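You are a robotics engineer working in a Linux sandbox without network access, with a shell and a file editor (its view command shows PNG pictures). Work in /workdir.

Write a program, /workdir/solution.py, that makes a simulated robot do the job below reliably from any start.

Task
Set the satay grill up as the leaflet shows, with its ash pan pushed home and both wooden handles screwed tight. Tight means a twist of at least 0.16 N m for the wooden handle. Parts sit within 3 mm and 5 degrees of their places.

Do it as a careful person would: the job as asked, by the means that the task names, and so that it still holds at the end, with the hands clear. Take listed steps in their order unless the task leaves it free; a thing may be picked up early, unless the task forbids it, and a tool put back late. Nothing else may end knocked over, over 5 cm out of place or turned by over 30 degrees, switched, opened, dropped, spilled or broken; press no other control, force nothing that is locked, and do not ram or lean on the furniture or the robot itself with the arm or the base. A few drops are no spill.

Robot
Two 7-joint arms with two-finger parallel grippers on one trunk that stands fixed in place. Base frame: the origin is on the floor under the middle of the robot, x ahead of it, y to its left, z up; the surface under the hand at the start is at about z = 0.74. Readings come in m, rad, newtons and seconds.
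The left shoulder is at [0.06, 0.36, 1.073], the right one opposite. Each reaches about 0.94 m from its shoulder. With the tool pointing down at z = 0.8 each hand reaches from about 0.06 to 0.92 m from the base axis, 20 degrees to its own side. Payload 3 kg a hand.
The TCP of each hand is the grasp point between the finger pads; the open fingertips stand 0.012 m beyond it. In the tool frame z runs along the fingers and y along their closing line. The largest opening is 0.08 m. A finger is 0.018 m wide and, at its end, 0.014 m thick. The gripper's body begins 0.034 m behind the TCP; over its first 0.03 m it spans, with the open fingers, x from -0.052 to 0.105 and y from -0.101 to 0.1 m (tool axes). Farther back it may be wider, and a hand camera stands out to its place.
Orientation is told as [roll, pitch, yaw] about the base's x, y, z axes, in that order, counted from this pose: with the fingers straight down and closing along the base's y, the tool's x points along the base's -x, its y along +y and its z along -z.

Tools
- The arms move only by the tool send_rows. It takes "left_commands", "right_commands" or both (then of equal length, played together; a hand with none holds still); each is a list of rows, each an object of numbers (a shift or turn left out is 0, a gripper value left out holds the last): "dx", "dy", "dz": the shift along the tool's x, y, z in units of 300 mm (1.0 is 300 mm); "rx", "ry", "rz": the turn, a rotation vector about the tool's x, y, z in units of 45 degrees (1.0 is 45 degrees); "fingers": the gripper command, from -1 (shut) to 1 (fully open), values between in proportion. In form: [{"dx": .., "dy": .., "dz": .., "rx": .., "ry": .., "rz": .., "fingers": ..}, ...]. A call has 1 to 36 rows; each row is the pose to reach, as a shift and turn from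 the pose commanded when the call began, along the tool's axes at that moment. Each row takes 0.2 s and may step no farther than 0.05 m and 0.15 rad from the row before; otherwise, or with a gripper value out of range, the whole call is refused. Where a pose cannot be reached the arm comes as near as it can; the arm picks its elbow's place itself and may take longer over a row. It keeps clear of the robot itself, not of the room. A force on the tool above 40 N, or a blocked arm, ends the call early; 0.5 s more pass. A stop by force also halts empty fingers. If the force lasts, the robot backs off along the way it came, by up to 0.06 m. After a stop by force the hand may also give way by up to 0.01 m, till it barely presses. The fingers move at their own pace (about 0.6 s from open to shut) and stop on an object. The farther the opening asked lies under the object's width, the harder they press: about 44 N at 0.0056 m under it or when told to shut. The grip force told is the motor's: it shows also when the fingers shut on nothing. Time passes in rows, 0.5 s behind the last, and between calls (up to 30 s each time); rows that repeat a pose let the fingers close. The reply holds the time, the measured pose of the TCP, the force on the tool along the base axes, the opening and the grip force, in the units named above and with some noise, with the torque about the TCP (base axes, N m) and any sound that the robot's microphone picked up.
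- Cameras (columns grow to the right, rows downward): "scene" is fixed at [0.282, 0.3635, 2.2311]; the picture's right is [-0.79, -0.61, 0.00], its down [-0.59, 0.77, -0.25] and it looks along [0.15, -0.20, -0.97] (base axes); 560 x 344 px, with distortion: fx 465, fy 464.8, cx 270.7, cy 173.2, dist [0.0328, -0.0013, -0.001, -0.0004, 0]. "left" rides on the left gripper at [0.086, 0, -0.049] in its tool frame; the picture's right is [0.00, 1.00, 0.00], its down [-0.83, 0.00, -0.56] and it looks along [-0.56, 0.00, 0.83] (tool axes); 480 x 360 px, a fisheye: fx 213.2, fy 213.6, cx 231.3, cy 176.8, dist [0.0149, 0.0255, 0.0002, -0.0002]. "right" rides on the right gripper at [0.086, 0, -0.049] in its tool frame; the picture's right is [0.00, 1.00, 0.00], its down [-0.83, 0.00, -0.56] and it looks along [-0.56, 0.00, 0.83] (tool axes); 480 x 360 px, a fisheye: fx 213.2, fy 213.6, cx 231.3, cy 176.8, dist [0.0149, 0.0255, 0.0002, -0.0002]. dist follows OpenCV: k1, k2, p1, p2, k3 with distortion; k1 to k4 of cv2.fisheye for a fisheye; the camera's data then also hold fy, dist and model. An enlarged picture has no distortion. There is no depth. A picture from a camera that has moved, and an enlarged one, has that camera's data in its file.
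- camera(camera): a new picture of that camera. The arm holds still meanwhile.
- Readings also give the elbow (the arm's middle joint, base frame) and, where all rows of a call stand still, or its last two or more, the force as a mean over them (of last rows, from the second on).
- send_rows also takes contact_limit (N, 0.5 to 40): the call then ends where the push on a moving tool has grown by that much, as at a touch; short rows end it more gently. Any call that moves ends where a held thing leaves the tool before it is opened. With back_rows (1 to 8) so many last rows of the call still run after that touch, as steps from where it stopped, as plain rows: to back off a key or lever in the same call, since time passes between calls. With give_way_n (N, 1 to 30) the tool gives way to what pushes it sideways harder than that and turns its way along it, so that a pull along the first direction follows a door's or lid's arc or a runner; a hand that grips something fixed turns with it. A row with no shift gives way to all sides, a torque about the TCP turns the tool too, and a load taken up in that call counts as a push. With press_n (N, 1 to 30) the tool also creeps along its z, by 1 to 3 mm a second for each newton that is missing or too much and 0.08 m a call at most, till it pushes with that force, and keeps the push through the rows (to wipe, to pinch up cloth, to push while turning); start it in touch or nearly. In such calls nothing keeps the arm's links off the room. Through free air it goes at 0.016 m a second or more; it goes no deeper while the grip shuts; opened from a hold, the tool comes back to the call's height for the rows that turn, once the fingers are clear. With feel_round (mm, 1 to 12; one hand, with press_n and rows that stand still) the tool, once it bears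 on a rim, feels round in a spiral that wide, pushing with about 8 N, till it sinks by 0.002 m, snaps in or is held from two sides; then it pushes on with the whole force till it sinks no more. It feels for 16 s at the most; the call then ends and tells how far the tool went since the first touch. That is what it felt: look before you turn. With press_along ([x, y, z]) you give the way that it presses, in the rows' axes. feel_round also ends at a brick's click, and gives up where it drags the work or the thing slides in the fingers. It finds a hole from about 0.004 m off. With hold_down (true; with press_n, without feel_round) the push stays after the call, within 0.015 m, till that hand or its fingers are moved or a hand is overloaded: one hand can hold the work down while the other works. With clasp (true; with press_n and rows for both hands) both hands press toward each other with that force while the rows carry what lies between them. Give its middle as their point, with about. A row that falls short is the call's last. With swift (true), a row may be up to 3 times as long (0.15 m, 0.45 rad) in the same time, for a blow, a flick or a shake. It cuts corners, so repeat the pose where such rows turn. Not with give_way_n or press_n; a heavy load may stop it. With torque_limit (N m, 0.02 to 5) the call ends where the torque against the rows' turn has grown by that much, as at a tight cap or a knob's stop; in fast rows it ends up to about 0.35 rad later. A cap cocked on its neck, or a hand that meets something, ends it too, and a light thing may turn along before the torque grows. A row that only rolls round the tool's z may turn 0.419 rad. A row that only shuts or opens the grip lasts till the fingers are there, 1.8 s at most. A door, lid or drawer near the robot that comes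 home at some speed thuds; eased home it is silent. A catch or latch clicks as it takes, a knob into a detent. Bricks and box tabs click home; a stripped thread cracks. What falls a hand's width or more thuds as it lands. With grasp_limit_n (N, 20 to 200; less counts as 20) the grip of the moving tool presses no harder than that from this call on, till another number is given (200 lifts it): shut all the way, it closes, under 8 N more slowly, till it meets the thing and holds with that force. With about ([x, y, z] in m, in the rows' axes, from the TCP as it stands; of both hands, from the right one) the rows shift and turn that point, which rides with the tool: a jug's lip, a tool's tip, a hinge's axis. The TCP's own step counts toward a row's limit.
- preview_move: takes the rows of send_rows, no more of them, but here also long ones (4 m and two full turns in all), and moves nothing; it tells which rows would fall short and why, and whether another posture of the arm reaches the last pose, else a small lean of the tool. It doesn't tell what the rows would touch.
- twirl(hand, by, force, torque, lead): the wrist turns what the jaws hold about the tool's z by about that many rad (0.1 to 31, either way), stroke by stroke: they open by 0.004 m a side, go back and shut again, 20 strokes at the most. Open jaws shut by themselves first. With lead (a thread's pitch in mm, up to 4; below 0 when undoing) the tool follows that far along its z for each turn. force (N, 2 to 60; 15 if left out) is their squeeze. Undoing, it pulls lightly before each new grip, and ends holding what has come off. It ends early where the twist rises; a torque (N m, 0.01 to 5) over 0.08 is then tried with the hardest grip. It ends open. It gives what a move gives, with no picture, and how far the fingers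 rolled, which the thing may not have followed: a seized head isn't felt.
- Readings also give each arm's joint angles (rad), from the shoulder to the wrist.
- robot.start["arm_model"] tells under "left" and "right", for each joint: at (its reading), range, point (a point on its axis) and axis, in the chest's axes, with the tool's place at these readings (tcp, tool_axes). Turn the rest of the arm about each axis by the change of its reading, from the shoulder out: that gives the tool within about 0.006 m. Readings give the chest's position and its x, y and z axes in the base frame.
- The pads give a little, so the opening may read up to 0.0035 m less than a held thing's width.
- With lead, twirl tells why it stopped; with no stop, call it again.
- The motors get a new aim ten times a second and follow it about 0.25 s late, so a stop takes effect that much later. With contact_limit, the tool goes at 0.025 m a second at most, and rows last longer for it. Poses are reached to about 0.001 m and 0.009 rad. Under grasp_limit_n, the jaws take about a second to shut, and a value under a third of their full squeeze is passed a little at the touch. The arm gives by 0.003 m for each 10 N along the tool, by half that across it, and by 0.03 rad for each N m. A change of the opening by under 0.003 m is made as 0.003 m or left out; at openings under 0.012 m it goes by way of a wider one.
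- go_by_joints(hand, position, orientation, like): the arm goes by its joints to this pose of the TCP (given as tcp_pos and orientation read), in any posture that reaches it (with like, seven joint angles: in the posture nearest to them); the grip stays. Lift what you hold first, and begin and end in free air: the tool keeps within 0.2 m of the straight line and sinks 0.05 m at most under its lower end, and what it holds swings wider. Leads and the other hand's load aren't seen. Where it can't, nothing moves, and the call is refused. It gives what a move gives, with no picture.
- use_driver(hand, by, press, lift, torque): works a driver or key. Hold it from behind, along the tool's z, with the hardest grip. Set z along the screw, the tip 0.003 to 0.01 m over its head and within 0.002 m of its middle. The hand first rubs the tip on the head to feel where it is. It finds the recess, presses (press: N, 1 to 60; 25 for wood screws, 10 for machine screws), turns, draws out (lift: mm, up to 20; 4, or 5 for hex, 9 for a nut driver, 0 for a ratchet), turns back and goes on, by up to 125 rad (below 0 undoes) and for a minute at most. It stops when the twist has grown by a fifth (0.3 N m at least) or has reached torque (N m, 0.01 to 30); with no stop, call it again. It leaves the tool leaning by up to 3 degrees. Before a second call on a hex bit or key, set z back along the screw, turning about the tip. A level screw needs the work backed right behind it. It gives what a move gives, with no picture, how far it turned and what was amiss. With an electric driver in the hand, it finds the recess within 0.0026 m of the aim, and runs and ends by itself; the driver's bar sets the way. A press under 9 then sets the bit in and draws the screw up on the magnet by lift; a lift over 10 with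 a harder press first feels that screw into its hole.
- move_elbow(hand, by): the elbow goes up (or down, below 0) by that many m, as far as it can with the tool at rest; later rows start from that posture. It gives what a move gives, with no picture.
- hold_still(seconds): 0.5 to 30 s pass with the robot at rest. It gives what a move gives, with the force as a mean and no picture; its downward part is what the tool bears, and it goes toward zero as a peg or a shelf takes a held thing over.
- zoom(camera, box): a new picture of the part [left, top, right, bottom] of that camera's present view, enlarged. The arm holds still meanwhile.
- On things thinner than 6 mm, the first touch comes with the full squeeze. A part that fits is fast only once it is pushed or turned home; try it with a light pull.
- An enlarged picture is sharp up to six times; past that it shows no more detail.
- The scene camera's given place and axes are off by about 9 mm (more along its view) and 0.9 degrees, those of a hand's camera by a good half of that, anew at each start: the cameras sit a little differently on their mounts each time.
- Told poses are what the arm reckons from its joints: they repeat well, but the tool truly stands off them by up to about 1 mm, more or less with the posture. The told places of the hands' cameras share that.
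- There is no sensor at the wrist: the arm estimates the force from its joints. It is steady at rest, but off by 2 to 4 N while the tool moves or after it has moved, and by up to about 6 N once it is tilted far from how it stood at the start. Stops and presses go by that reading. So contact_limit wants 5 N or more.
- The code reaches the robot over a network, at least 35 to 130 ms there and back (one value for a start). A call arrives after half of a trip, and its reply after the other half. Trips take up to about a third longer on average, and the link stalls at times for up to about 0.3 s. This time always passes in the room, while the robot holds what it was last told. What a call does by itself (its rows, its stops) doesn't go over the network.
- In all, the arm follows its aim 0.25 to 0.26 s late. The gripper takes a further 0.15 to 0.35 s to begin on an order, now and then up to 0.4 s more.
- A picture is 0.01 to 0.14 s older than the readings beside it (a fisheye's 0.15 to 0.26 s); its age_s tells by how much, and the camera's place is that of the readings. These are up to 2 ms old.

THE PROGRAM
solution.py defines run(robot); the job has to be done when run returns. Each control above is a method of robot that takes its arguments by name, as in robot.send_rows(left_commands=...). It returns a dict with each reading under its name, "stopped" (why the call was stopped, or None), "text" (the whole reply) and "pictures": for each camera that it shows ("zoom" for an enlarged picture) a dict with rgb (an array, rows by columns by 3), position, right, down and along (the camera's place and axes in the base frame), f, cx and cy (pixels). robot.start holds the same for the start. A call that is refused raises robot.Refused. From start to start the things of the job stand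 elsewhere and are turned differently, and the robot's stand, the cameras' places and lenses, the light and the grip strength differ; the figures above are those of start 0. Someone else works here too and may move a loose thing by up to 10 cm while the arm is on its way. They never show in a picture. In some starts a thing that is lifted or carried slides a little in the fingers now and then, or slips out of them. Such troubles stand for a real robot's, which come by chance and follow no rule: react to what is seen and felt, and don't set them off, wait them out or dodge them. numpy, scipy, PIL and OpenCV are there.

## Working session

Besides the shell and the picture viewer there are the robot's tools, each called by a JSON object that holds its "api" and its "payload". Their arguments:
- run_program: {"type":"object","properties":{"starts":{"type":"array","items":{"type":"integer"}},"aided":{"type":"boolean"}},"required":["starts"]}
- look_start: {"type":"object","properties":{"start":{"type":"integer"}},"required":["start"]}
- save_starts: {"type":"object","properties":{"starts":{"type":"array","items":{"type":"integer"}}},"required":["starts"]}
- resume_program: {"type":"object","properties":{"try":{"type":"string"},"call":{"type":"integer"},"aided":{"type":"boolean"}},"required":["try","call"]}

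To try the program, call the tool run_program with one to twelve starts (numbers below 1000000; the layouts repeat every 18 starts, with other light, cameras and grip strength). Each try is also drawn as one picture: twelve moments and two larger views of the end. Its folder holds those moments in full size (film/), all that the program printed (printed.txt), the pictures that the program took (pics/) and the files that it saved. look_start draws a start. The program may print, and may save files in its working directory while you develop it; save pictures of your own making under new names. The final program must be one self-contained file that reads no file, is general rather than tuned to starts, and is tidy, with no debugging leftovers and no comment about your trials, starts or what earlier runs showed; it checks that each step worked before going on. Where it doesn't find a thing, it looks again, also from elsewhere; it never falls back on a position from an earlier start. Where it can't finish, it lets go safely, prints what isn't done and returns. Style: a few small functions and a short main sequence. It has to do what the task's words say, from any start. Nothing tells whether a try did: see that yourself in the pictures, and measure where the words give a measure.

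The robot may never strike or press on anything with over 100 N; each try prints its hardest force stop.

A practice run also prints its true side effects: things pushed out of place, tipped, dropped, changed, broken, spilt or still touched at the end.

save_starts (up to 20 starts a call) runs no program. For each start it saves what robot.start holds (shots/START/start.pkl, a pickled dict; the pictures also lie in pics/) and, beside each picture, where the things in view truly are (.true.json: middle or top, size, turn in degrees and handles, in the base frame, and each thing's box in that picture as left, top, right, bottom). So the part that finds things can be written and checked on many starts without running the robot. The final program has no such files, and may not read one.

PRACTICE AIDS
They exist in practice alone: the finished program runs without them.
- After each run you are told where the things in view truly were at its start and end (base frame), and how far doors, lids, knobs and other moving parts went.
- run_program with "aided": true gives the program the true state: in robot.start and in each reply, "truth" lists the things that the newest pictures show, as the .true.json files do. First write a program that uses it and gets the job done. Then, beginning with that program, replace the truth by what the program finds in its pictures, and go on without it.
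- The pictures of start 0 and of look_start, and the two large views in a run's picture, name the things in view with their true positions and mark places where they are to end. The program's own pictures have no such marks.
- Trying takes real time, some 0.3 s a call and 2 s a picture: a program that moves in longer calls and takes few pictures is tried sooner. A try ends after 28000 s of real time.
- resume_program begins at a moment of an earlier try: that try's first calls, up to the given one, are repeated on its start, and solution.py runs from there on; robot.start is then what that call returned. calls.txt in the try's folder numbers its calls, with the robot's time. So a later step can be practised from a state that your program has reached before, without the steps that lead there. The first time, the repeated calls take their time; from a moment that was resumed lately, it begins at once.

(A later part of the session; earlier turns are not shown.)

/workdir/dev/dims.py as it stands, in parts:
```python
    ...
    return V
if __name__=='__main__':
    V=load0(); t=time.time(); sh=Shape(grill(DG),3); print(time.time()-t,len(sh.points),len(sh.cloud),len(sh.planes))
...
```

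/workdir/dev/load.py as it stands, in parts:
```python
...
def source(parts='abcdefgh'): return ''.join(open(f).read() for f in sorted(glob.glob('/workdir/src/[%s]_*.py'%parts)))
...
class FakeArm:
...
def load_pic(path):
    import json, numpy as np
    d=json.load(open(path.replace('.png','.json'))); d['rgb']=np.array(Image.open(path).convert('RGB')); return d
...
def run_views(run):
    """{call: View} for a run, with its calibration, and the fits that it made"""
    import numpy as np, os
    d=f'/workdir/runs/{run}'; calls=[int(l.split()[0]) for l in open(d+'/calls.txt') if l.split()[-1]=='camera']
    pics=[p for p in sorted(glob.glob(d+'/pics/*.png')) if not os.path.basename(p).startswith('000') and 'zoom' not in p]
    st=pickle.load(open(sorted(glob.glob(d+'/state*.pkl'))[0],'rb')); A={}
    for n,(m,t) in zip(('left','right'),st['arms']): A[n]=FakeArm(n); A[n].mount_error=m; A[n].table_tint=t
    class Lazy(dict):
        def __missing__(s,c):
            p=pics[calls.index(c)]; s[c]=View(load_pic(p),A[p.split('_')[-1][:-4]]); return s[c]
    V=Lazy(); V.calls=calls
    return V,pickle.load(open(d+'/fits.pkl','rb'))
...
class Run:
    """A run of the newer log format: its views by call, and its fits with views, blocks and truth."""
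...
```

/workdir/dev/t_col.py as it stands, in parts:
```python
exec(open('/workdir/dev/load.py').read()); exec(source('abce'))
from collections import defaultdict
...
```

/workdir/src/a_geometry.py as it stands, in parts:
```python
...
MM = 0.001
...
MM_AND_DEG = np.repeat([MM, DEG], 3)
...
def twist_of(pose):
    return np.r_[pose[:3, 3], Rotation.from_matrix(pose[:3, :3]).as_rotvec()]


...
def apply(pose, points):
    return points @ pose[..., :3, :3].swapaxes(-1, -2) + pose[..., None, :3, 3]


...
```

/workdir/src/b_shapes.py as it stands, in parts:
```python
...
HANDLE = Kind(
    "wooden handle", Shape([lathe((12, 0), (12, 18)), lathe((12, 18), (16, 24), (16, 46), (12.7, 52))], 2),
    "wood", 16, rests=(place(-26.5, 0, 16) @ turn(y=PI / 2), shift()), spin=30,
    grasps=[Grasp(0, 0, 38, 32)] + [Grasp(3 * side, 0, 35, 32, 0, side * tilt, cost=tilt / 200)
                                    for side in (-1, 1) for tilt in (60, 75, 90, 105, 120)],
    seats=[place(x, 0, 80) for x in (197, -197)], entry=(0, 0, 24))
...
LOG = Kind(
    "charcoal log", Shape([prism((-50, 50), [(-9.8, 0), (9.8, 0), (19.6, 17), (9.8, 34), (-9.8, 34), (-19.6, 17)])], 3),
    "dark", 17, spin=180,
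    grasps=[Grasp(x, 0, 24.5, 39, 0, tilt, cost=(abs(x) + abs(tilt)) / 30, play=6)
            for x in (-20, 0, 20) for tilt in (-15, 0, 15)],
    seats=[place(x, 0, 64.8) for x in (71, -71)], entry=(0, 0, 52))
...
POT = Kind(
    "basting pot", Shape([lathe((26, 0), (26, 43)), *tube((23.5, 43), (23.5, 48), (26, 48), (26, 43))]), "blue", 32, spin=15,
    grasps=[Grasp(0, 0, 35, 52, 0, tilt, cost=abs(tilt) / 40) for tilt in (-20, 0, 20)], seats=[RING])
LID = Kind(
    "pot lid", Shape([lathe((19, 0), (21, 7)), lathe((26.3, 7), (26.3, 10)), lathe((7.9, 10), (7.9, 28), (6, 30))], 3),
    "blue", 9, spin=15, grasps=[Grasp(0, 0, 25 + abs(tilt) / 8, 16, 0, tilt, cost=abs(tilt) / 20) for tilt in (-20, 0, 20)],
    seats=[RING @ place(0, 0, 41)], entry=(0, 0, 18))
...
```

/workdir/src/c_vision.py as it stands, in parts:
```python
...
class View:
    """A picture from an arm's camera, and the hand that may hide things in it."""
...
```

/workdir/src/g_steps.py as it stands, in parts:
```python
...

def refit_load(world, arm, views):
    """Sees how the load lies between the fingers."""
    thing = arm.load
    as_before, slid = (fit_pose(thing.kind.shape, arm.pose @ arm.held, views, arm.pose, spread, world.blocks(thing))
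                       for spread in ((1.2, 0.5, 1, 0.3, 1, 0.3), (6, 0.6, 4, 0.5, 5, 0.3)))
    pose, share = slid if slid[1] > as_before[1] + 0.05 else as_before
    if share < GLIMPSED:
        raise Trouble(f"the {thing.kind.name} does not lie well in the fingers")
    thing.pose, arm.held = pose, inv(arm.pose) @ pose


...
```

View /workdir/pics/a.png

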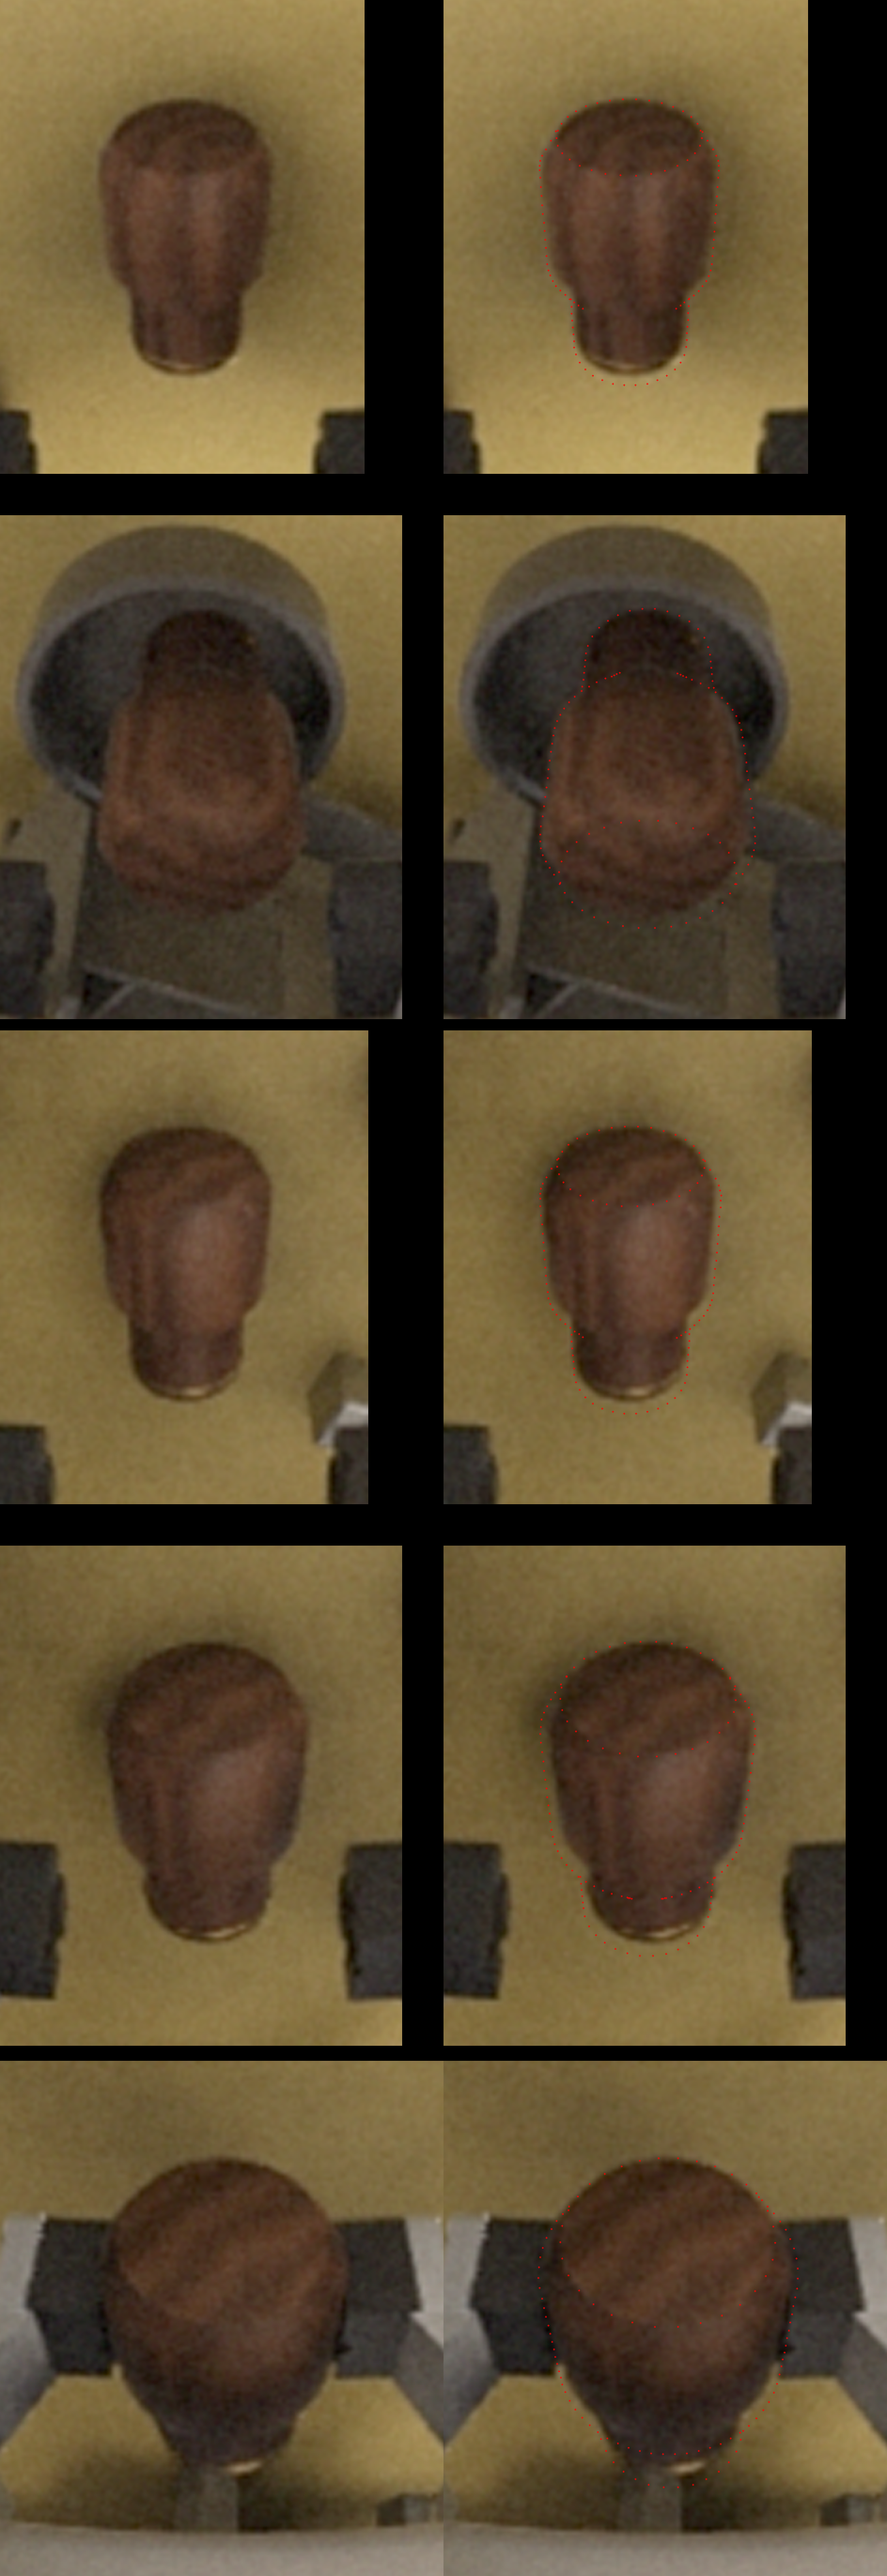

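```bash
cd /workdir; cat > /tmp/k1.py <<'EOF'
exec(open('/workdir/dev/load.py').read()); exec(source('abcdefg'))
np.set_printoptions(suppress=True,precision=2,linewidth=200)
def first_views(run):
    R=Run(run); A={n:FakeArm(n) for n in('left','right')}
    V=[View(load_pic(p),A[p.split('_')[-1][:-4]]) for p in R.pics[:12]]
    st=pickle.load(open(sorted(glob.glob(R.d+'/state*.pkl'))[0],'rb'))
    return R,V,A,st
if __name__=='__main__':
  for run in sorted(glob.glob('runs/01[89]_*')):
    R,V,A,st=first_views(run[5:])
    out=[]
    for n,(m,t) in zip(A,st['arms']):
        E=[(apply(f['pose'],f['kind'].shape.middle)[0]-f['true'])[2]/MM for f in R.fits if f['who']=='refit_load' and len(f['poses'])==1 and f['true'] is not None and f['kind'] in(HANDLE,LOG,POT,LID) and R.pics[R.calls.index(f['call'])].endswith(n+'.png')]
        Q=[f['q'] for f in R.fits if f['who']=='refit' and f['kind'] is HANDLE and R.pics[R.calls.index(f['call'])].endswith(n+'.png')]
        out.append('%s zerr %.1f q %.2f'%((twist_of(m)/MM_AND_DEG).round(1),np.median(E) if E else 0,np.mean(Q) if Q else 0))
    print(run[-2:],*out)
EOF
python /tmp/k1.py
```

```text
37 [ 1.4  1.2 -2.7 -0.6 -0.2  0. ] zerr 0.3 q 0.78 [ 4.7  1.3  4.5 -0.4  0.6 -0.6] zerr -0.7 q 0.82
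40 [ 3.3 -4.5 -9.  -0.5  0.1  0.4] zerr 0.5 q 0.77 [ 2.9 -0.6 -3.9  0.4  0.5 -0.1] zerr 0.3 q 0.79
41 [-1.   2.1  1.9 -0.4 -0.4 -0.3] zerr 0.7 q 0.79 [ 0.4  0.7 -3.8  0.   0.8  0.5] zerr 0.3 q 0.82
42 [ 0.9  1.8 -0.4  0.2 -0.2 -0.5] zerr 0.6 q 0.77 [ 4.1 -1.9 11.1  0.3  0.6 -0.5] zerr 0.1 q 0.81
43 [-3.8 -4.  -3.8 -0.4  0.2  0. ] zerr 0.0 q 0.72 [ 6.7 -4.1 -4.6  0.1  0.3 -0.3] zerr 0.3 q 0.75
45 [-1.5 -3.4  1.6 -0.1  0.1 -0.1] zerr 0.3 q 0.89 [-0.8 -3.1  9.3  0.1 -0.1 -0.4] zerr 0.0 q 0.82
54 [ 4.9 -2.8 -3.7 -0.2  0.4 -0.1] zerr 0.3 q 0.79 [-2.5  5.8 -0.3  0.1  0.8  0.1] zerr -0.3 q 0.78
56 [-1.2 -0.8  3.  -0.1  0.7  0.6] zerr 0.4 q 0.70 [ 3.3  3.4  3.1  0.3 -0.2  0.1] zerr 0.3 q 0.76
57 [-2.   0.9 -8.2  0.9  0.4  0.1] zerr 0.0 q 0.00 [  1.4  -2.1 -14.4  -0.    0.9  -0.2] zerr -2.6 q 0.56
62 [-1.3 -2.  -5.3 -0.3 -0.  -0.5] zerr 0.1 q 0.82 [ 5.7 -1.2 -5.7  0.1  0.5 -0.2] zerr 0.3 q 0.81
64 [ 5.1 -5.5 -1.3 -0.3  0.6 -0.2] zerr 0.5 q 0.00 [ 1.7 -5.3  2.1  0.1 -0.7 -0.5] zerr 0.6 q 0.77
65 [3.8 1.1 6.7 0.1 0.1 0.3] zerr 0.1 q 0.91 [-0.4  2.   5.3 -0.3  0.5 -0.1] zerr 0.2 q 0.89
66 [ 3.6  2.9 -1.1  0.1 -0.  -0.1] zerr 0.2 q 0.87 [-1.3  6.7 -1.6  0.2 -0.   0.4] zerr -0.1 q 0.85
67 [ 0.7  0.5  5.5  0.   1.1 -0.4] zerr -0.1 q 0.87 [ 4.4 -1.9  1.1  0.7  0.9 -0. ] zerr 0.9 q 0.83
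68 [-0.9  6.   6.8 -0.2  0.5 -0.3] zerr 0.6 q 0.82 [-3.  -1.4  3.5  0.   0.1 -0.1] zerr 0.1 q 0.86
69 [-0.1  6.   3.7 -0.8  0.3  0.2] zerr 0.6 q 0.74 [-2.3  0.6 -1.9  0.1  0.5  0.3] zerr -0.1 q 0.85
70 [ 2.2 -3.4  6.6  0.2 -0.3  0. ] zerr 0.2 q 0.74 [-3.2  6.1  0.7 -0.7 -0.1 -0.2] zerr -0.5 q 0.87
71 [-0.3 -3.   0.2 -0.7  0.3 -0.2] zerr 0.0 q 0.80 [ 3.7  4.9  1.7 -0.2 -0.1 -0. ] zerr -0.2 q 0.92
```

```bash
cd /workdir && ls && wc -l src/*.py dev/*.py && cat mk.sh lg.sh && cat src/a_*.py src/b_*.py
```

```text
__pycache__
body.py
dev
lg.sh
lib0.py
lib1.py
mk.sh
pics
runs
shots
solution.py
src
start0
truthlib.py
   168 src/a_geometry.py
   132 src/b_shapes.py
   147 src/c_vision.py
   167 src/d_finding.py
   182 src/e_arms.py
   329 src/f_planning.py
   349 src/g_steps.py
    20 src/h_main.py
    23 dev/body_survey.py
    71 dev/dims.py
    20 dev/dims2.py
    46 dev/dims3.py
    41 dev/dims4.py
    29 dev/lay.py
   101 dev/load.py
    85 dev/log.py
    38 dev/m1.py
    14 dev/m2.py
    34 dev/refine.py
     8 dev/show0.py
    29 dev/t_col.py
    20 dev/t_ik.py
    57 dev/tri.py
  2110 total
#!/bin/bash
# mk.sh [try call] : development build;  mk.sh final : clean build
cd /workdir
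if [ "$1" = final ]; then cat src/[a-h]_*.py > solution.py; exit; fi
cat src/[a-h]_*.py > solution.py
if [ -n "$1" ]; then echo "RESUME = ('$1', $2)" >> solution.py; else echo "RESUME = None" >> solution.py; fi
cat dev/log.py >> solution.py
[ -f dev/extra.py ] && cat dev/extra.py >> solution.py
python -m py_compile solution.py
#!/bin/bash
# lg.sh run [from-pattern] : compact log
f=/workdir/runs/$1/log.txt
if [ -n "$2" ]; then sed -n "/$2/,\$p" $f; else cat $f; fi | grep -v '^  ' | sed -e 's/the force on the tool changed by as much as was asked[^[]*/TOUCH /; s/-0\.0\b/0/g; s/\b0\.0\b/0/g; s/    / /; s/wooden //; s/, /,/g' | cut -c1-${3:-210}
"""Sets the satay grill up as its leaflet shows.

Every part is known by its shape. The hand cameras find the parts and fit these shapes to
the edges in their pictures; a planner then picks a hand and a grasp that are in reach and
clear of everything else. Poses are 4x4 matrices in the base frame; lengths are in metres,
except in the shape tables, which are in millimetres.
"""
from contextlib import suppress
from dataclasses import dataclass
from functools import cache
from itertools import cycle, product

import cv2
import numpy as np
from numpy.linalg import inv, norm
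from scipy.ndimage import gaussian_filter1d
from scipy.sparse.csgraph import dijkstra
from scipy.spatial import ConvexHull
from scipy.spatial.distance import cdist
from scipy.spatial.transform import Rotation

PI = np.pi
MM = 0.001
DEG = PI / 180
MM_AND_DEG = np.repeat([MM, DEG], 3)


class Trouble(Exception):
    """A step did not go as planned."""


# ---------------------------------------------------------------- poses and shapes

def shift(x=0.0, y=0.0, z=0.0):
    pose = np.eye(4)
    pose[:3, 3] = x, y, z
    return pose


def turn(x=0.0, y=0.0, z=0.0):
    pose = np.eye(4)
    pose[:3, :3] = Rotation.from_rotvec([x, y, z]).as_matrix()
    return pose


def flat(x, y, z, yaw):
    return shift(x, y, z) @ turn(z=yaw)


def nudge(twist):
    return shift(*twist[:3]) @ turn(*twist[3:])


def twist_of(pose):
    return np.r_[pose[:3, 3], Rotation.from_matrix(pose[:3, :3]).as_rotvec()]


def yaw_of(pose):
    return np.arctan2(pose[1, 0], pose[0, 0])


def apply(pose, points):
    return points @ pose[..., :3, :3].swapaxes(-1, -2) + pose[..., None, :3, 3]


def dot(a, b):
    return (a * b).sum(-1, keepdims=True)


def unit(vectors):
    return vectors / (norm(vectors, axis=-1, keepdims=True) + 1e-9)


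def gap(a, b):
    """The distance and the angle between two poses."""
    twist = twist_of(inv(a) @ b)
    return norm(twist[:3]), norm(twist[3:])


def between(a, b, count):
    """Poses at even steps on the straight way from a to b, with b as the last."""
    twist = twist_of(inv(a) @ b)
    return [a @ nudge(twist * i / count) for i in range(1, count + 1)]


def box(xs, ys, zs):
    return np.array(list(product(xs, ys, zs)), float)


def prism(xs, outline):
    return np.array([(x, y, z) for x in xs for y, z in outline], float)


def lathe(*profile, sides=range(32)):
    angles = np.array(sides) * PI / 16
    return np.array([(r * np.cos(a), r * np.sin(a), z) for r, z in profile for a in angles])


def tube(*section):
    return [lathe(*section, sides=(i, i + 1)) for i in range(32)]


def mirrored(*solids, signs=(-1, 1, 1)):
    return [*solids, *(solid * signs for solid in solids)]


class Shape:
    """Convex solids, with sample points along their edges and all over their faces."""

    def __init__(self, solids, step=4):
        self.solids = [solid * MM for solid in solids]
        hulls = [ConvexHull(solid) for solid in self.solids]
        planes = [np.unique(hull.equations.round(7), axis=0) for hull in hulls]
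        self.planes = np.vstack(planes)
        self.firsts = np.cumsum([0] + [len(p) for p in planes[:-1]])
        edges = np.array([edge for hull in hulls for edge in self.edges(hull, step * MM)])
        points, _, one, two = edges.transpose(1, 0, 2)
        bare = np.ones(len(edges), bool)
        for a, b in ((one, two), (two, one)):
            inward = a * (a * b).sum(1, keepdims=True) - b
            inward /= norm(inward, axis=1, keepdims=True)
            bare &= self.distance(points + 0.2 * MM * (inward + a / 2)) > 0
        self.points, self.tangents, self.one, self.two = edges[bare].transpose(1, 0, 2)
        skin = np.vstack([self.points] + [self.skin(hull) for hull in hulls])
        self.cloud = skin[np.unique((skin / (6 * MM)).round(), axis=0, return_index=True)[1]]
        self.middle = (skin.min(0) + skin.max(0)) / 2
        self.radius = norm(skin - self.middle, axis=1).max()

    @staticmethod
    def edges(hull, step):
        normals = hull.equations[:, :3]
        for i, j in ((i, j) for i, others in enumerate(hull.neighbors) for j in others if i < j):
            if normals[i] @ normals[j] < 0.9999:
                a, b = hull.points[np.intersect1d(hull.simplices[i], hull.simplices[j])]
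                count = max(1, round(norm(b - a) / step))
                for t in (np.arange(count) + 0.5) / count:
                    yield a + t * (b - a), (b - a) / norm(b - a), normals[i], normals[j]

    @staticmethod
    def skin(hull):
        points = [hull.points]
        for corners in hull.points[hull.simplices]:
            count = int(norm(corners - corners[[1, 2, 0]], axis=1).max() / (6 * MM)) + 1
            i, j = np.triu_indices(count + 1)
            points.append(np.c_[i, j - i, count - j] @ corners / count)
        return np.vstack(points)

    def distance(self, points):
        """How far at least each point lies outside the shape (below 0: inside)."""
        heights = points @ self.planes[:, :3].T + self.planes[:, 3]
        return np.maximum.reduceat(heights, self.firsts, axis=1).min(1)

    def hides(self, points, eye, margin=0.0):
        """Whether the shape, grown by the margin, lies between each point and the eye."""
        here = points @ self.planes[:, :3].T + self.planes[:, 3] - margin
        rate = (eye - points) @ self.planes[:, :3].T + 1e-12
        enter = np.maximum.reduceat(np.where(rate < 0, -here / rate, 0), self.firsts, axis=1)
        leave = np.minimum.reduceat(np.where(rate > 0, -here / rate, 2), self.firsts, axis=1)
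        return ((enter.clip(0) < leave) & (leave < 1)).any(1)

    def outline(self, eye):
        """The indices of the edge points that show from the eye."""
        one, two = (((eye - self.points) * n).sum(1) > 0 for n in (self.one, self.two))
        sharp = (self.one * self.two).sum(1) < 0.8
        shown = np.flatnonzero((one != two) | (one & sharp))
        lifted = self.points + 0.1 * MM * (self.one + self.two)
        return shown[~self.hides(lifted[shown], eye)]



# ---------------------------------------------------------------- the parts and the hand

DOWN = turn(y=PI)


def place(x, y, z, yaw=0):
    return flat(x * MM, y * MM, z * MM, yaw * DEG)


class Grasp:
    """The tool's pose in a thing's frame, in mm and degrees: fingers down and closing along y,
    then turned by the yaw and tilted so that the hand's camera rises. The thing is that wide
    between the fingers. With a lean they come askew, and the thing rights itself in their grip."""

    def __init__(self, x, y, z, width, yaw=0, tilt=0, lean=0, cost=0.0, play=9):
        self.pose = place(x, y, z, yaw) @ DOWN @ turn(y=tilt * DEG)
        self.taking = self.pose @ turn(x=lean * DEG)
        self.width, self.opening, self.cost = width, max(round(width) + play, 14), cost


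@dataclass(eq=False)
class Kind:
    """A kind of thing. Lengths are in mm and angles in degrees."""
    name: str
    shape: Shape
    colour: str                 # the stuff that it shows from all sides
    height: float               # ... at this height over the table
    rests: tuple = (shift(),)   # how it may rest on the table
    spin: int = 360             # after how much of a turn about its own z it is the same; 30 or less: round
    grasps: tuple = ()
    seats: tuple = ()           # its places in the grill's frame
    entry: tuple = (0, 0, 25)   # from where it goes straight into its place

    @property
    def spins(self):
        return np.array([turn(z=angle * DEG) for angle in range(0, 360, self.spin)])

    def period_on(self, rest):
        """After how much of a turn on the table it looks the same, resting like that."""
        if abs(rest[2, 2]) < 0.9:
            return 360
        return self.spin if self.spin > 30 else 1


def tooth(a, b):
    return prism((137, 140), [(a, 105), (a, 113), (a + 3, 117), (b - 3, 117), (b, 113), (b, 105)])


# x runs along the grill, y from the ash pan's slot to the clips of the wind shield.
GRILL = Kind("grill", Shape([
    box((-140, 140), (-52, 52), (30.3, 33.5)),
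    box((-137, 137), (49, 52), (33.5, 105)),
    box((-92, 92), (-52, -49), (56.3, 105)),
    *mirrored(
        box((92, 137), (-52, -49), (33.5, 105)),
        box((137, 140), (-52, 52), (33.5, 105)),
        tooth(-52, -36), tooth(-24, 24), tooth(36, 52),
        box((92, 95), (-49, 49), (33.5, 60.7)),
        box((129.5, 137), (-49, 49), (57, 60.7)),
        box((140, 212), (-14, 14), (76.5, 80)),
        lathe((4, 80), (4, 92.8), (3, 94), sides=range(0, 32, 2)) + (197, 0, 0),
        box((118, 136), (37, 50.7), (0, 30.3)),
        box((118, 136), (-50.7, -37), (0, 30.3)),
        box((108, 130), (52, 60.4), (73, 76)),
        box((127.5, 130), (52, 58), (76, 100)),
        prism((108, 130), [(58, 76), (60.4, 76), (60.4, 106), (58, 100)])),
    box((118, 140), (-60, -52), (54.2, 57.4)),
    lathe((31.1, 54.2), (31.1, 57.4)) + (138, -88, 0),
    *(wall + (138, -88, 0) for wall in tube((27, 57.4), (28.3, 72), (31.1, 72), (31.1, 57.4)))]),
    "metal", 75)
RING = place(138, -88, 57.4)
HANDLE = Kind(
    "wooden handle", Shape([lathe((12, 0), (12, 18)), lathe((12, 18), (16, 24), (16, 46), (12.7, 52))], 2),
    "wood", 16, rests=(place(-26.5, 0, 16) @ turn(y=PI / 2), shift()), spin=30,
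    grasps=[Grasp(0, 0, 38, 32)] + [Grasp(3 * side, 0, 35, 32, 0, side * tilt, cost=tilt / 200)
                                    for side in (-1, 1) for tilt in (60, 75, 90, 105, 120)],
    seats=[place(x, 0, 80) for x in (197, -197)], entry=(0, 0, 24))
PAN = Kind(
    "ash pan", Shape([box((-97.8, 97.8), (-2.5, 0), (0, 24.5)), box((-14, 14), (-28.2, -2.5), (2.5, 22)),
                      box((-88.2, 88.2), (0, 93.5), (0, 2.5)), *mirrored(box((85.7, 88.2), (2.5, 91), (2.5, 17))),
                      *(box((-88.2, 88.2), (y, y + 2.5), (2.5, 17)) for y in (0, 91))]),
    "metal", 14, grasps=[Grasp(0, -19, 19, 28, 90, -28), Grasp(0, -19, 19, 28, -90, 28)],
    seats=[place(0, -52, 33.5)], entry=(0, -106, 3))
GRATE = Kind(
    "fire grate", Shape([box((-134, 134), (-46.5, 46.5), (0, 3)), box((-4, 4), (-23.2, 23.2), (3, 33.2)),
                         *mirrored(*(box((25, 117), (y - 1.5, y + 1.5), (3, 11.3)) for y in (18, -18)))]),
    "dark", 4, spin=180, grasps=[Grasp(0, 0, 23, 8, 90), Grasp(0, 0, 25, 8, 90, 15, cost=1)],
    seats=[place(0, 0, 61.2)], entry=(0, 0, 65))
LOG = Kind(
    "charcoal log", Shape([prism((-50, 50), [(-9.8, 0), (9.8, 0), (19.6, 17), (9.8, 34), (-9.8, 34), (-19.6, 17)])], 3),
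    "dark", 17, spin=180,
    grasps=[Grasp(x, 0, 24.5, 39, 0, tilt, cost=(abs(x) + abs(tilt)) / 30, play=6)
            for x in (-20, 0, 20) for tilt in (-15, 0, 15)],
    seats=[place(x, 0, 64.8) for x in (71, -71)], entry=(0, 0, 52))
BAR = Kind(
    "skewer bar", Shape([box((-144.5, 144.5), (-4.8, 4.8), (4, 13.6)), *mirrored(box((144.5, 153), (-8.8, 8.8), (0, 17.6)))]),
    "metal", 11, spin=180,
    grasps=[Grasp(x, 0, 19.5 + abs(tilt) / 8, 10, 0, tilt, lean, (x / 45) ** 2 + (abs(tilt) + 2 * abs(lean)) / 12)
            for x in (-50, -25, 0, 25, 50) for tilt in (-20, 0, 20) for lean in (-10, 0, 10)],
    seats=[place(0, y, 101.2) for y in (30, -30)], entry=(0, 0, 24))
SHIELD = Kind(
    "wind shield", Shape([box((-125, 125), (-1.8, 1.8), (0, 80))]), "metal", 60, rests=(), spin=180,
    grasps=[Grasp(x, 0, 70, 3.6, 0, tilt, cost=(x / 40) ** 2 + abs(tilt) / 40)
            for x in (-50, -25, 0, 25, 50) for tilt in (-20, 0, 20)],
    seats=[place(0, 55, 76)], entry=(0, 1.8, 40))
POT = Kind(
    "basting pot", Shape([lathe((26, 0), (26, 43)), *tube((23.5, 43), (23.5, 48), (26, 48), (26, 43))]), "blue", 32, spin=15,
    grasps=[Grasp(0, 0, 35, 52, 0, tilt, cost=abs(tilt) / 40) for tilt in (-20, 0, 20)], seats=[RING])
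LID = Kind(
    "pot lid", Shape([lathe((19, 0), (21, 7)), lathe((26.3, 7), (26.3, 10)), lathe((7.9, 10), (7.9, 28), (6, 30))], 3),
    "blue", 9, spin=15, grasps=[Grasp(0, 0, 25 + abs(tilt) / 8, 16, 0, tilt, cost=abs(tilt) / 20) for tilt in (-20, 0, 20)],
    seats=[RING @ place(0, 0, 41)], entry=(0, 0, 18))
BLOCK = Kind("slotted block", Shape(mirrored(box((-80, 80), (3.5, 22), (0, 25)), signs=(1, -1, 1))), "wood", 20, spin=180)
LEAFLET_ORDER = [HANDLE, PAN, GRATE, LOG, BAR, SHIELD, POT, LID]
FINGERTIPS = Shape(mirrored(prism((40.5, 49.4), [(9.1, -5.6), (9.1, 9.3), (-9.1, 12.8), (-9.1, -5.6)])[:, [1, 0, 2]],
                            signs=(1, -1, 1)), 2)


@cache
def hand_shape(opening):
    """The hand in the tool's frame, for an opening in whole millimetres."""
    y = opening / 2
    finger = [box((-9.5, 9.5), (y, y + 15), (-7, 12)),
              np.vstack([box((-9.5, 9.5), (y + 8, y + 15), (-7,)), box((-11, 11), (y + 15, y + 26), (-23, -34))])]
    return Shape([
        *mirrored(*finger, signs=(1, -1, 1)),
        np.vstack([box((-20, 20), (-101, 101), (-34,)), box((-32, 32), (-104, 104), (-125,))]),
        box((-55, -28), (-18, 18), (-83, -44)),
        prism((-17, 17), [(25, -85), (25, -98), (92, -84), (110, -69), (95, -45)])[:, [1, 0, 2]],
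        lathe((50, -100), (50, -300), sides=range(0, 32, 4))], 8)
```

```bash
cd /workdir && cat src/c_*.py src/d_*.py
```

```text
# ---------------------------------------------------------------- pictures

CAMERA = shift(0.086, 0, -0.049) @ turn(y=-0.597) @ turn(z=PI / 2)
GAMMA = 2.2


class View:
    """A picture from an arm's camera, and the hand that may hide things in it."""

    def __init__(self, picture, arm):
        self.picture, self.arm, self.told = picture, arm, camera_pose(picture)
        self.tool = self.told @ inv(CAMERA)
        self.hand, self.correction = (arm.hand, self.tool), np.eye(4)
        self.image = cv2.GaussianBlur((picture["rgb"].astype(np.float32) + 25) ** GAMMA, (0, 0), 0.7)
        self.grain = np.median(steps_in(np.log(self.image))) + 0.01

    @property
    def pose(self):
        return self.correction @ self.told @ self.arm.mount_error

    def pixels(self, points):
        return project(self.picture, points)

    def inside(self, pixels):
        height, width = self.image.shape[:2]
        framed = ((pixels > 3) & (pixels < (width - 4, height - 4))).all(-1)
        return framed & (norm(pixels - (self.picture["cx"], self.picture["cy"]), axis=-1) < 1.12 * self.picture["f"])

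    def sample(self, image, pixels):
        pixels = pixels.astype(np.float32)
        return cv2.remap(image, pixels, None, cv2.INTER_LINEAR, borderMode=cv2.BORDER_REPLICATE)

    def hidden(self, points, blocks):
        """Whether each point (camera frame) lies behind one of the given shapes."""
        result = np.zeros(len(points), bool)
        for shape, pose in blocks:
            into = inv(pose) @ self.pose
            result |= shape.hides(apply(into, points), into[:3, 3], 1 * MM)
        return result

    def cover(self, mask, shape, pose, reach):
        """Clears the mask where the shape shows, grown by about that much."""
        points = apply(inv(self.pose) @ pose, shape.cloud)
        points = points[points[:, 2] > 0.025]
        for (u, v), depth in zip(self.pixels(points).round().astype(int), norm(points, axis=1)):
            cv2.circle(mask, (u, v), round(reach * self.picture["f"] / depth), 0, -1)


def camera_pose(picture):
    pose = shift(*picture["position"])
    axes = np.c_[picture["right"], picture["down"], picture["along"]]
    pose[:3, :3] = Rotation.from_matrix(axes).as_matrix()
    return pose


def project(picture, points):
    """The pixels of points that are given in the camera's frame, in a fisheye or an enlarged picture."""
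    angle = np.arctan2(norm(points[..., :2], axis=-1, keepdims=True), points[..., 2:])
    if "dist" in picture:
        radius = angle * (1 + sum(k * angle ** (2 * i + 2) for i, k in enumerate(picture["dist"])))
    else:
        radius = np.tan(angle.clip(max=1.5))
    return unit(points[..., :2]) * radius * (picture["f"], picture.get("fy", picture["f"])) + (picture["cx"], picture["cy"])


def steps_in(colours):
    return norm(colours[:, 2:] - colours[:, :-2], axis=2)


def edges_across(view, pixels, along, reach):
    """The edges on a line across each pixel: their ratings from 0 to 1 and their exact offsets."""
    line = pixels[:, None] + np.arange(-reach - 1, reach + 2)[:, None] * along[:, None, ::-1] * (1, -1)
    colours = sum(view.sample(view.image, line + k * along[:, None]) for k in (-2, 0, 2))
    step, contrast = steps_in(colours), steps_in(np.log(colours)) / view.grain
    left, right = np.roll(step, 1, 1), np.roll(step, -1, 1)
    peak = (step > left) & (step >= right)
    peak[:, [0, -1]] = False
    offsets = np.where(peak, (right - left) / (2 * (2 * step - left - right) + 1e-6), 0)
    return peak * contrast ** 2 / (contrast ** 2 + 14), offsets + np.arange(-reach, reach + 1)


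def measure(shape, view, placing, blocks, x, reach):
    """For each edge point that shows: the edges across it, and how many pixels it moves
    across per unit of each unknown."""
    pose = placing(x, view)
    shown = shape.outline(inv(pose)[:3, 3])
    shown = shown[view.inside(view.pixels(apply(pose, shape.points[shown])))]
    shown = shown[~view.hidden(apply(pose, shape.points[shown]), blocks)]
    if not len(shown):
        return np.zeros((0, 2 * reach + 1)), np.zeros((0, 2 * reach + 1)), np.zeros((0, len(x)))
    points = shape.points[shown]
    pixels = view.pixels(apply(pose, points))
    along = unit(view.pixels(apply(pose, points + 0.1 * MM * shape.tangents[shown])) - pixels)
    moves = [view.pixels(apply(placing(x + step, view), points)) - pixels for step in np.eye(len(x)) * 0.01]
    return *edges_across(view, pixels, along, reach), (moves * along[:, ::-1] * (1, -1)).sum(-1).T / 0.01


def search_edges(peaks, slopes):
    """A shrinking random search for the change of the unknowns that meets the most edges."""
    random, size, reach = np.random.default_rng(0), slopes.shape[1], peaks.shape[1] // 2
    mean, spread = np.zeros(size), np.eye(size)
    rows = np.arange(len(peaks))
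    for _ in range(10):
        width = np.sqrt(((slopes @ spread) * slopes).sum(1).mean())
        smooth = gaussian_filter1d(peaks, max(0.7, width / 6), axis=1, mode="constant")
        tries = np.vstack([mean, random.multivariate_normal(mean, spread, 500)])
        columns = np.clip((tries @ slopes.T).round().astype(int) + reach, 0, 2 * reach)
        best = tries[np.argsort(-smooth[rows, columns].mean(1))[:25]]
        mean, spread = best[:8].mean(0), 0.7 * np.cov(best.T) + 0.2 * spread
    return mean


def fit(sights, size):
    """Fits shapes to the edges in pictures. A sight is a shape, a view, placing(x, view) and what
    may hide the shape. The placing is the shape's pose in the camera's frame for unknowns x, each
    expected within about 1. Gives x and the share of the edges that were found."""
    x, share = np.zeros(size), 0.0
    for reach, width in [(60, None), (6, 2.0), (5, 1.2), (4, 0.8), (4, 0.8)]:
        peaks, offsets, slopes = map(np.vstack, zip(*(measure(*sight, x, reach) for sight in sights)))
        if len(peaks) < 12:
            return x, 0.0
        if width is None:
            few = slice(None, None, 1 + len(peaks) // 1200)
            x = search_edges(peaks[few], slopes[few])
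            continue
        change = np.zeros(size)
        for _ in range(6):
            weights = peaks * np.exp(-0.5 * ((offsets - (slopes @ change)[:, None]) / width) ** 2)
            normal = slopes.T @ (slopes * weights.sum(1)[:, None]) + 4 * np.eye(size)
            change = np.linalg.solve(normal, slopes.T @ (weights * offsets).sum(1) - 4 * x)
        x, share = x + change, (weights.max(1) > 0.25).mean()
    return x, share


def fit_pose(shape, pose, views, axes, spread, blocks=()):
    """Fits a pose that may be off by about the spread: mm along and degrees about the axes."""
    free = np.diag(spread * MM_AND_DEG)[np.array(spread) > 0]

    def moved(x):
        return axes @ nudge(x @ free) @ inv(axes) @ pose

    def placing(x, view):
        return inv(view.pose) @ moved(x)

    x, share = fit([(shape, view, placing, [view.hand, *blocks]) for view in views], len(free))
    return moved(x), share


# ---------------------------------------------------------------- finding things

TABLE = 0.74
CELL = 3 * MM
CORNER = np.array([0.15, -0.85])
CELLS = CORNER + CELL * np.indices((360, 620)).transpose(1, 2, 0)


@dataclass(eq=False)
class Thing:
    """A thing and its pose; seat is its place in the grill's frame once it is fitted."""
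    kind: Kind
    pose: np.ndarray
    seat: np.ndarray = None

    @property
    def body(self):
        return self.kind.shape, self.pose

    @property
    def middle(self):
        return apply(self.pose, self.kind.shape.middle)[0]


def on_table(pose):
    return flat(*pose[:2, 3], TABLE, yaw_of(pose))


def ramp(values, start, end):
    return np.clip((values - start) / (end - start), 0, 1)


def plane_at(height, cells=CELLS):
    return np.dstack([cells, np.full(cells.shape[:2], TABLE + height * MM)])


def colours_in(view):
    """How much each pixel looks like each stuff, judged against the table's own colour."""
    light = np.log(cv2.GaussianBlur(view.picture["rgb"].astype(np.float32), (0, 0), 0.8) + 8)
    tint = light - light[..., 1:2] * np.float32([1, 0, 1])
    if view.arm.table_tint is None:
        pixels = view.pixels(apply(inv(view.pose), plane_at(0)[110:240:3, 110:490:3]))
        view.arm.table_tint = np.median(view.sample(tint, pixels)[view.inside(pixels)], 0)
    red, bright, blue = (tint - view.arm.table_tint).transpose(2, 0, 1)
    colours = {"table": ramp(blue, 0.22, 0.1) * ramp(abs(red), 0.16, 0.08),
               "wood": ramp(red + blue / 4, 0.09, 0.17) * ramp(red, -0.02, 0.06),
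               "blue": ramp(blue - red, 0.75, 0.95) * ramp(blue, 0.45, 0.6)}
    colours["metal"] = 1 - sum(colours.values()).clip(max=1)
    colours["dark"] = colours["metal"] * ramp(bright, -0.6, -1.0)
    return colours


def footprint(shape, pose):
    """The cells that the shape covers, in a square with the pose's place in its middle."""
    half = int(norm(apply(pose, shape.cloud)[:, :2], axis=1).max() / CELL) + 6
    image = np.zeros((8 * half + 4, 8 * half + 4), np.float32)
    for solid in shape.solids:
        corners = (apply(pose, solid)[:, 1::-1] / CELL + half + 0.5) * 4
        cv2.fillConvexPoly(image, cv2.convexHull(corners.astype(np.int32)), 1)
    return cv2.resize(image, None, fx=0.25, fy=0.25, interpolation=cv2.INTER_AREA)


def disc(radius):
    return cv2.getStructuringElement(cv2.MORPH_ELLIPSE, (2 * radius + 1, 2 * radius + 1))


class Overview:
    """The table from above, put together from many views. What is known is struck out."""

    def __init__(self, views):
        self.views = views
        self.colours = [colours_in(view) for view in views]
        self.masks = [view.inside(np.indices(view.image.shape[1::-1]).T).astype(np.float32, order="C") for view in views]
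        for view, mask in zip(views, self.masks):
            view.cover(mask, *view.hand, 8 * MM)
        bare = cv2.erode((self.level(0, "table")[0] > 0.6).astype(np.uint8), disc(2))
        outline = max(cv2.findContours(bare, cv2.RETR_EXTERNAL, cv2.CHAIN_APPROX_SIMPLE)[0], key=len)
        self.top = cv2.fillConvexPoly(0 * bare, cv2.boxPoints(cv2.minAreaRect(outline)).astype(np.int32), 1)

    def strike(self, thing):
        for view, mask in zip(self.views, self.masks):
            view.cover(mask, *thing.body, 4 * MM)

    def level(self, height, *colours):
        """For each cell at that height: the share of the views that show each colour there."""
        points, sums = plane_at(height), 0
        for view, mask, shown in zip(self.views, self.masks, self.colours):
            near = apply(inv(view.pose), points).astype(np.float32)
            layers = np.dstack([mask * shown[colour] for colour in colours] + [mask])
            weight = ramp(norm(near, axis=-1, keepdims=True), 0.85, 0.35) ** 2
            sums = sums + weight * view.sample(layers, view.pixels(near))
        return ((sums[..., :-1] + 0.01) / (sums[..., -1:] + 0.02)).astype(np.float32).transpose(2, 0, 1)

    def guesses(self, kind, count):
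        """For each way to rest: where the footprint best matches the kind's colour, with table round it."""
        stuff, table = self.level(kind.height, kind.colour, "table")
        stuff, table = stuff ** 3 * self.top, np.maximum(1 - (1 - table) ** 3, 1 - self.top)
        for rest in kind.rests:
            poses = [turn(z=yaw * DEG) @ rest for yaw in range(0, kind.period_on(rest), 3)]
            scores = []
            for pose in poses:
                inner = footprint(kind.shape, pose)
                rim = cv2.dilate(inner, disc(4)) - cv2.dilate(inner, disc(1))
                scores.append(cv2.filter2D(stuff, -1, inner / inner.sum()) * cv2.filter2D(table, -1, rim / rim.sum()))
            best, which = np.max(scores, 0), np.argmax(scores, 0)
            for _ in range(count):
                i, j = np.unravel_index(best.argmax(), best.shape)
                yield shift(*CELLS[i, j], TABLE) @ poses[which[i, j]], best[i, j]
                cv2.circle(best, (j, i), 7, 0, -1)

    def find(self, kind, others):
        """The best match for a thing of that kind that rests on the table, if there is one."""
        found = []
        for pose, score in self.guesses(kind, 3):
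            for guess in (pose, reversed_end_for_end(kind, pose))[:1 + (kind.period_on(pose) == 360)]:
                fitted, share = fit_resting(kind, guess, self.views, others)
                found.append((share * score ** 0.5, share, fitted))
        rating, share, pose = max(found, key=lambda item: item[0])
        return Thing(kind, pose) if share > 0.45 and rating > 0.28 else None

    def heaps(self):
        """Heights (mm) to keep over the other things on the table. They may rise toward the back;
        the widest one, the leaflet, does so steeply."""
        table = self.level(0, "table")[0]
        doubtful, covered = (cv2.morphologyEx(self.top * (table < limit), cv2.MORPH_OPEN, disc(3)) for limit in (0.55, 0.25))
        labels = cv2.connectedComponents(doubtful)[1] * covered
        outlines = [cv2.convexHull(cv2.findNonZero(np.uint8(labels == label))) for label in np.unique(labels)[1:]]
        heights = np.zeros(table.shape)
        for rank, outline in enumerate(sorted(outlines, key=lambda outline: -np.ptp(outline[..., 0]))):
            inside = cv2.fillConvexPoly(0 * covered, outline, 1)
            depth = inside.cumsum(0) * CELL / MM
            heights = np.maximum(heights, inside * (25 + 0.4 * depth if rank else 12 + 2 * depth))
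        return heights.clip(max=280)


def reversed_end_for_end(kind, pose):
    pivot = shift(*apply(pose, kind.shape.cloud).mean(0))
    return pivot @ turn(z=PI) @ inv(pivot) @ pose


def fit_resting(kind, pose, views, others, slack=4):
    """Fits a thing that keeps its height and may be off by some millimetres."""
    spread = (slack, slack, 0, 0, 0, (kind.period_on(pose) > 1) * min(8, slack * MM / kind.shape.radius / DEG))
    axes = shift(*apply(pose, kind.shape.middle)[0])
    return fit_pose(kind.shape, pose, views, axes, spread, [other.body for other in others])


def calibrate(views, grill):
    """Fits the grill and the open fingertips together with how each camera sits on its hand."""
    arms = list(dict.fromkeys(view.arm for view in views))
    spreads = np.array([(4, 4, 1, 0, 0, 1.5)] + [(3.5, 3.5, 6, 0.35, 0.35, 0.35)] * len(arms)) * MM_AND_DEG

    def poses(x):
        return [nudge(twist) for twist in x.reshape(-1, 6) * spreads]

    def tool_placing(x, view):
        return inv(CAMERA @ poses(x)[1 + arms.index(view.arm)])

    def grill_placing(x, view):
        return tool_placing(x, view) @ inv(view.tool) @ grill @ poses(x)[0]

    x, share = fit([(GRILL.shape, view, grill_placing, [view.hand]) for view in views]
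                   + [(FINGERTIPS, view, tool_placing, []) for view in views], spreads.size)
    change, *errors = poses(x)
    return on_table(grill @ change), share, dict(zip(arms, errors))
```

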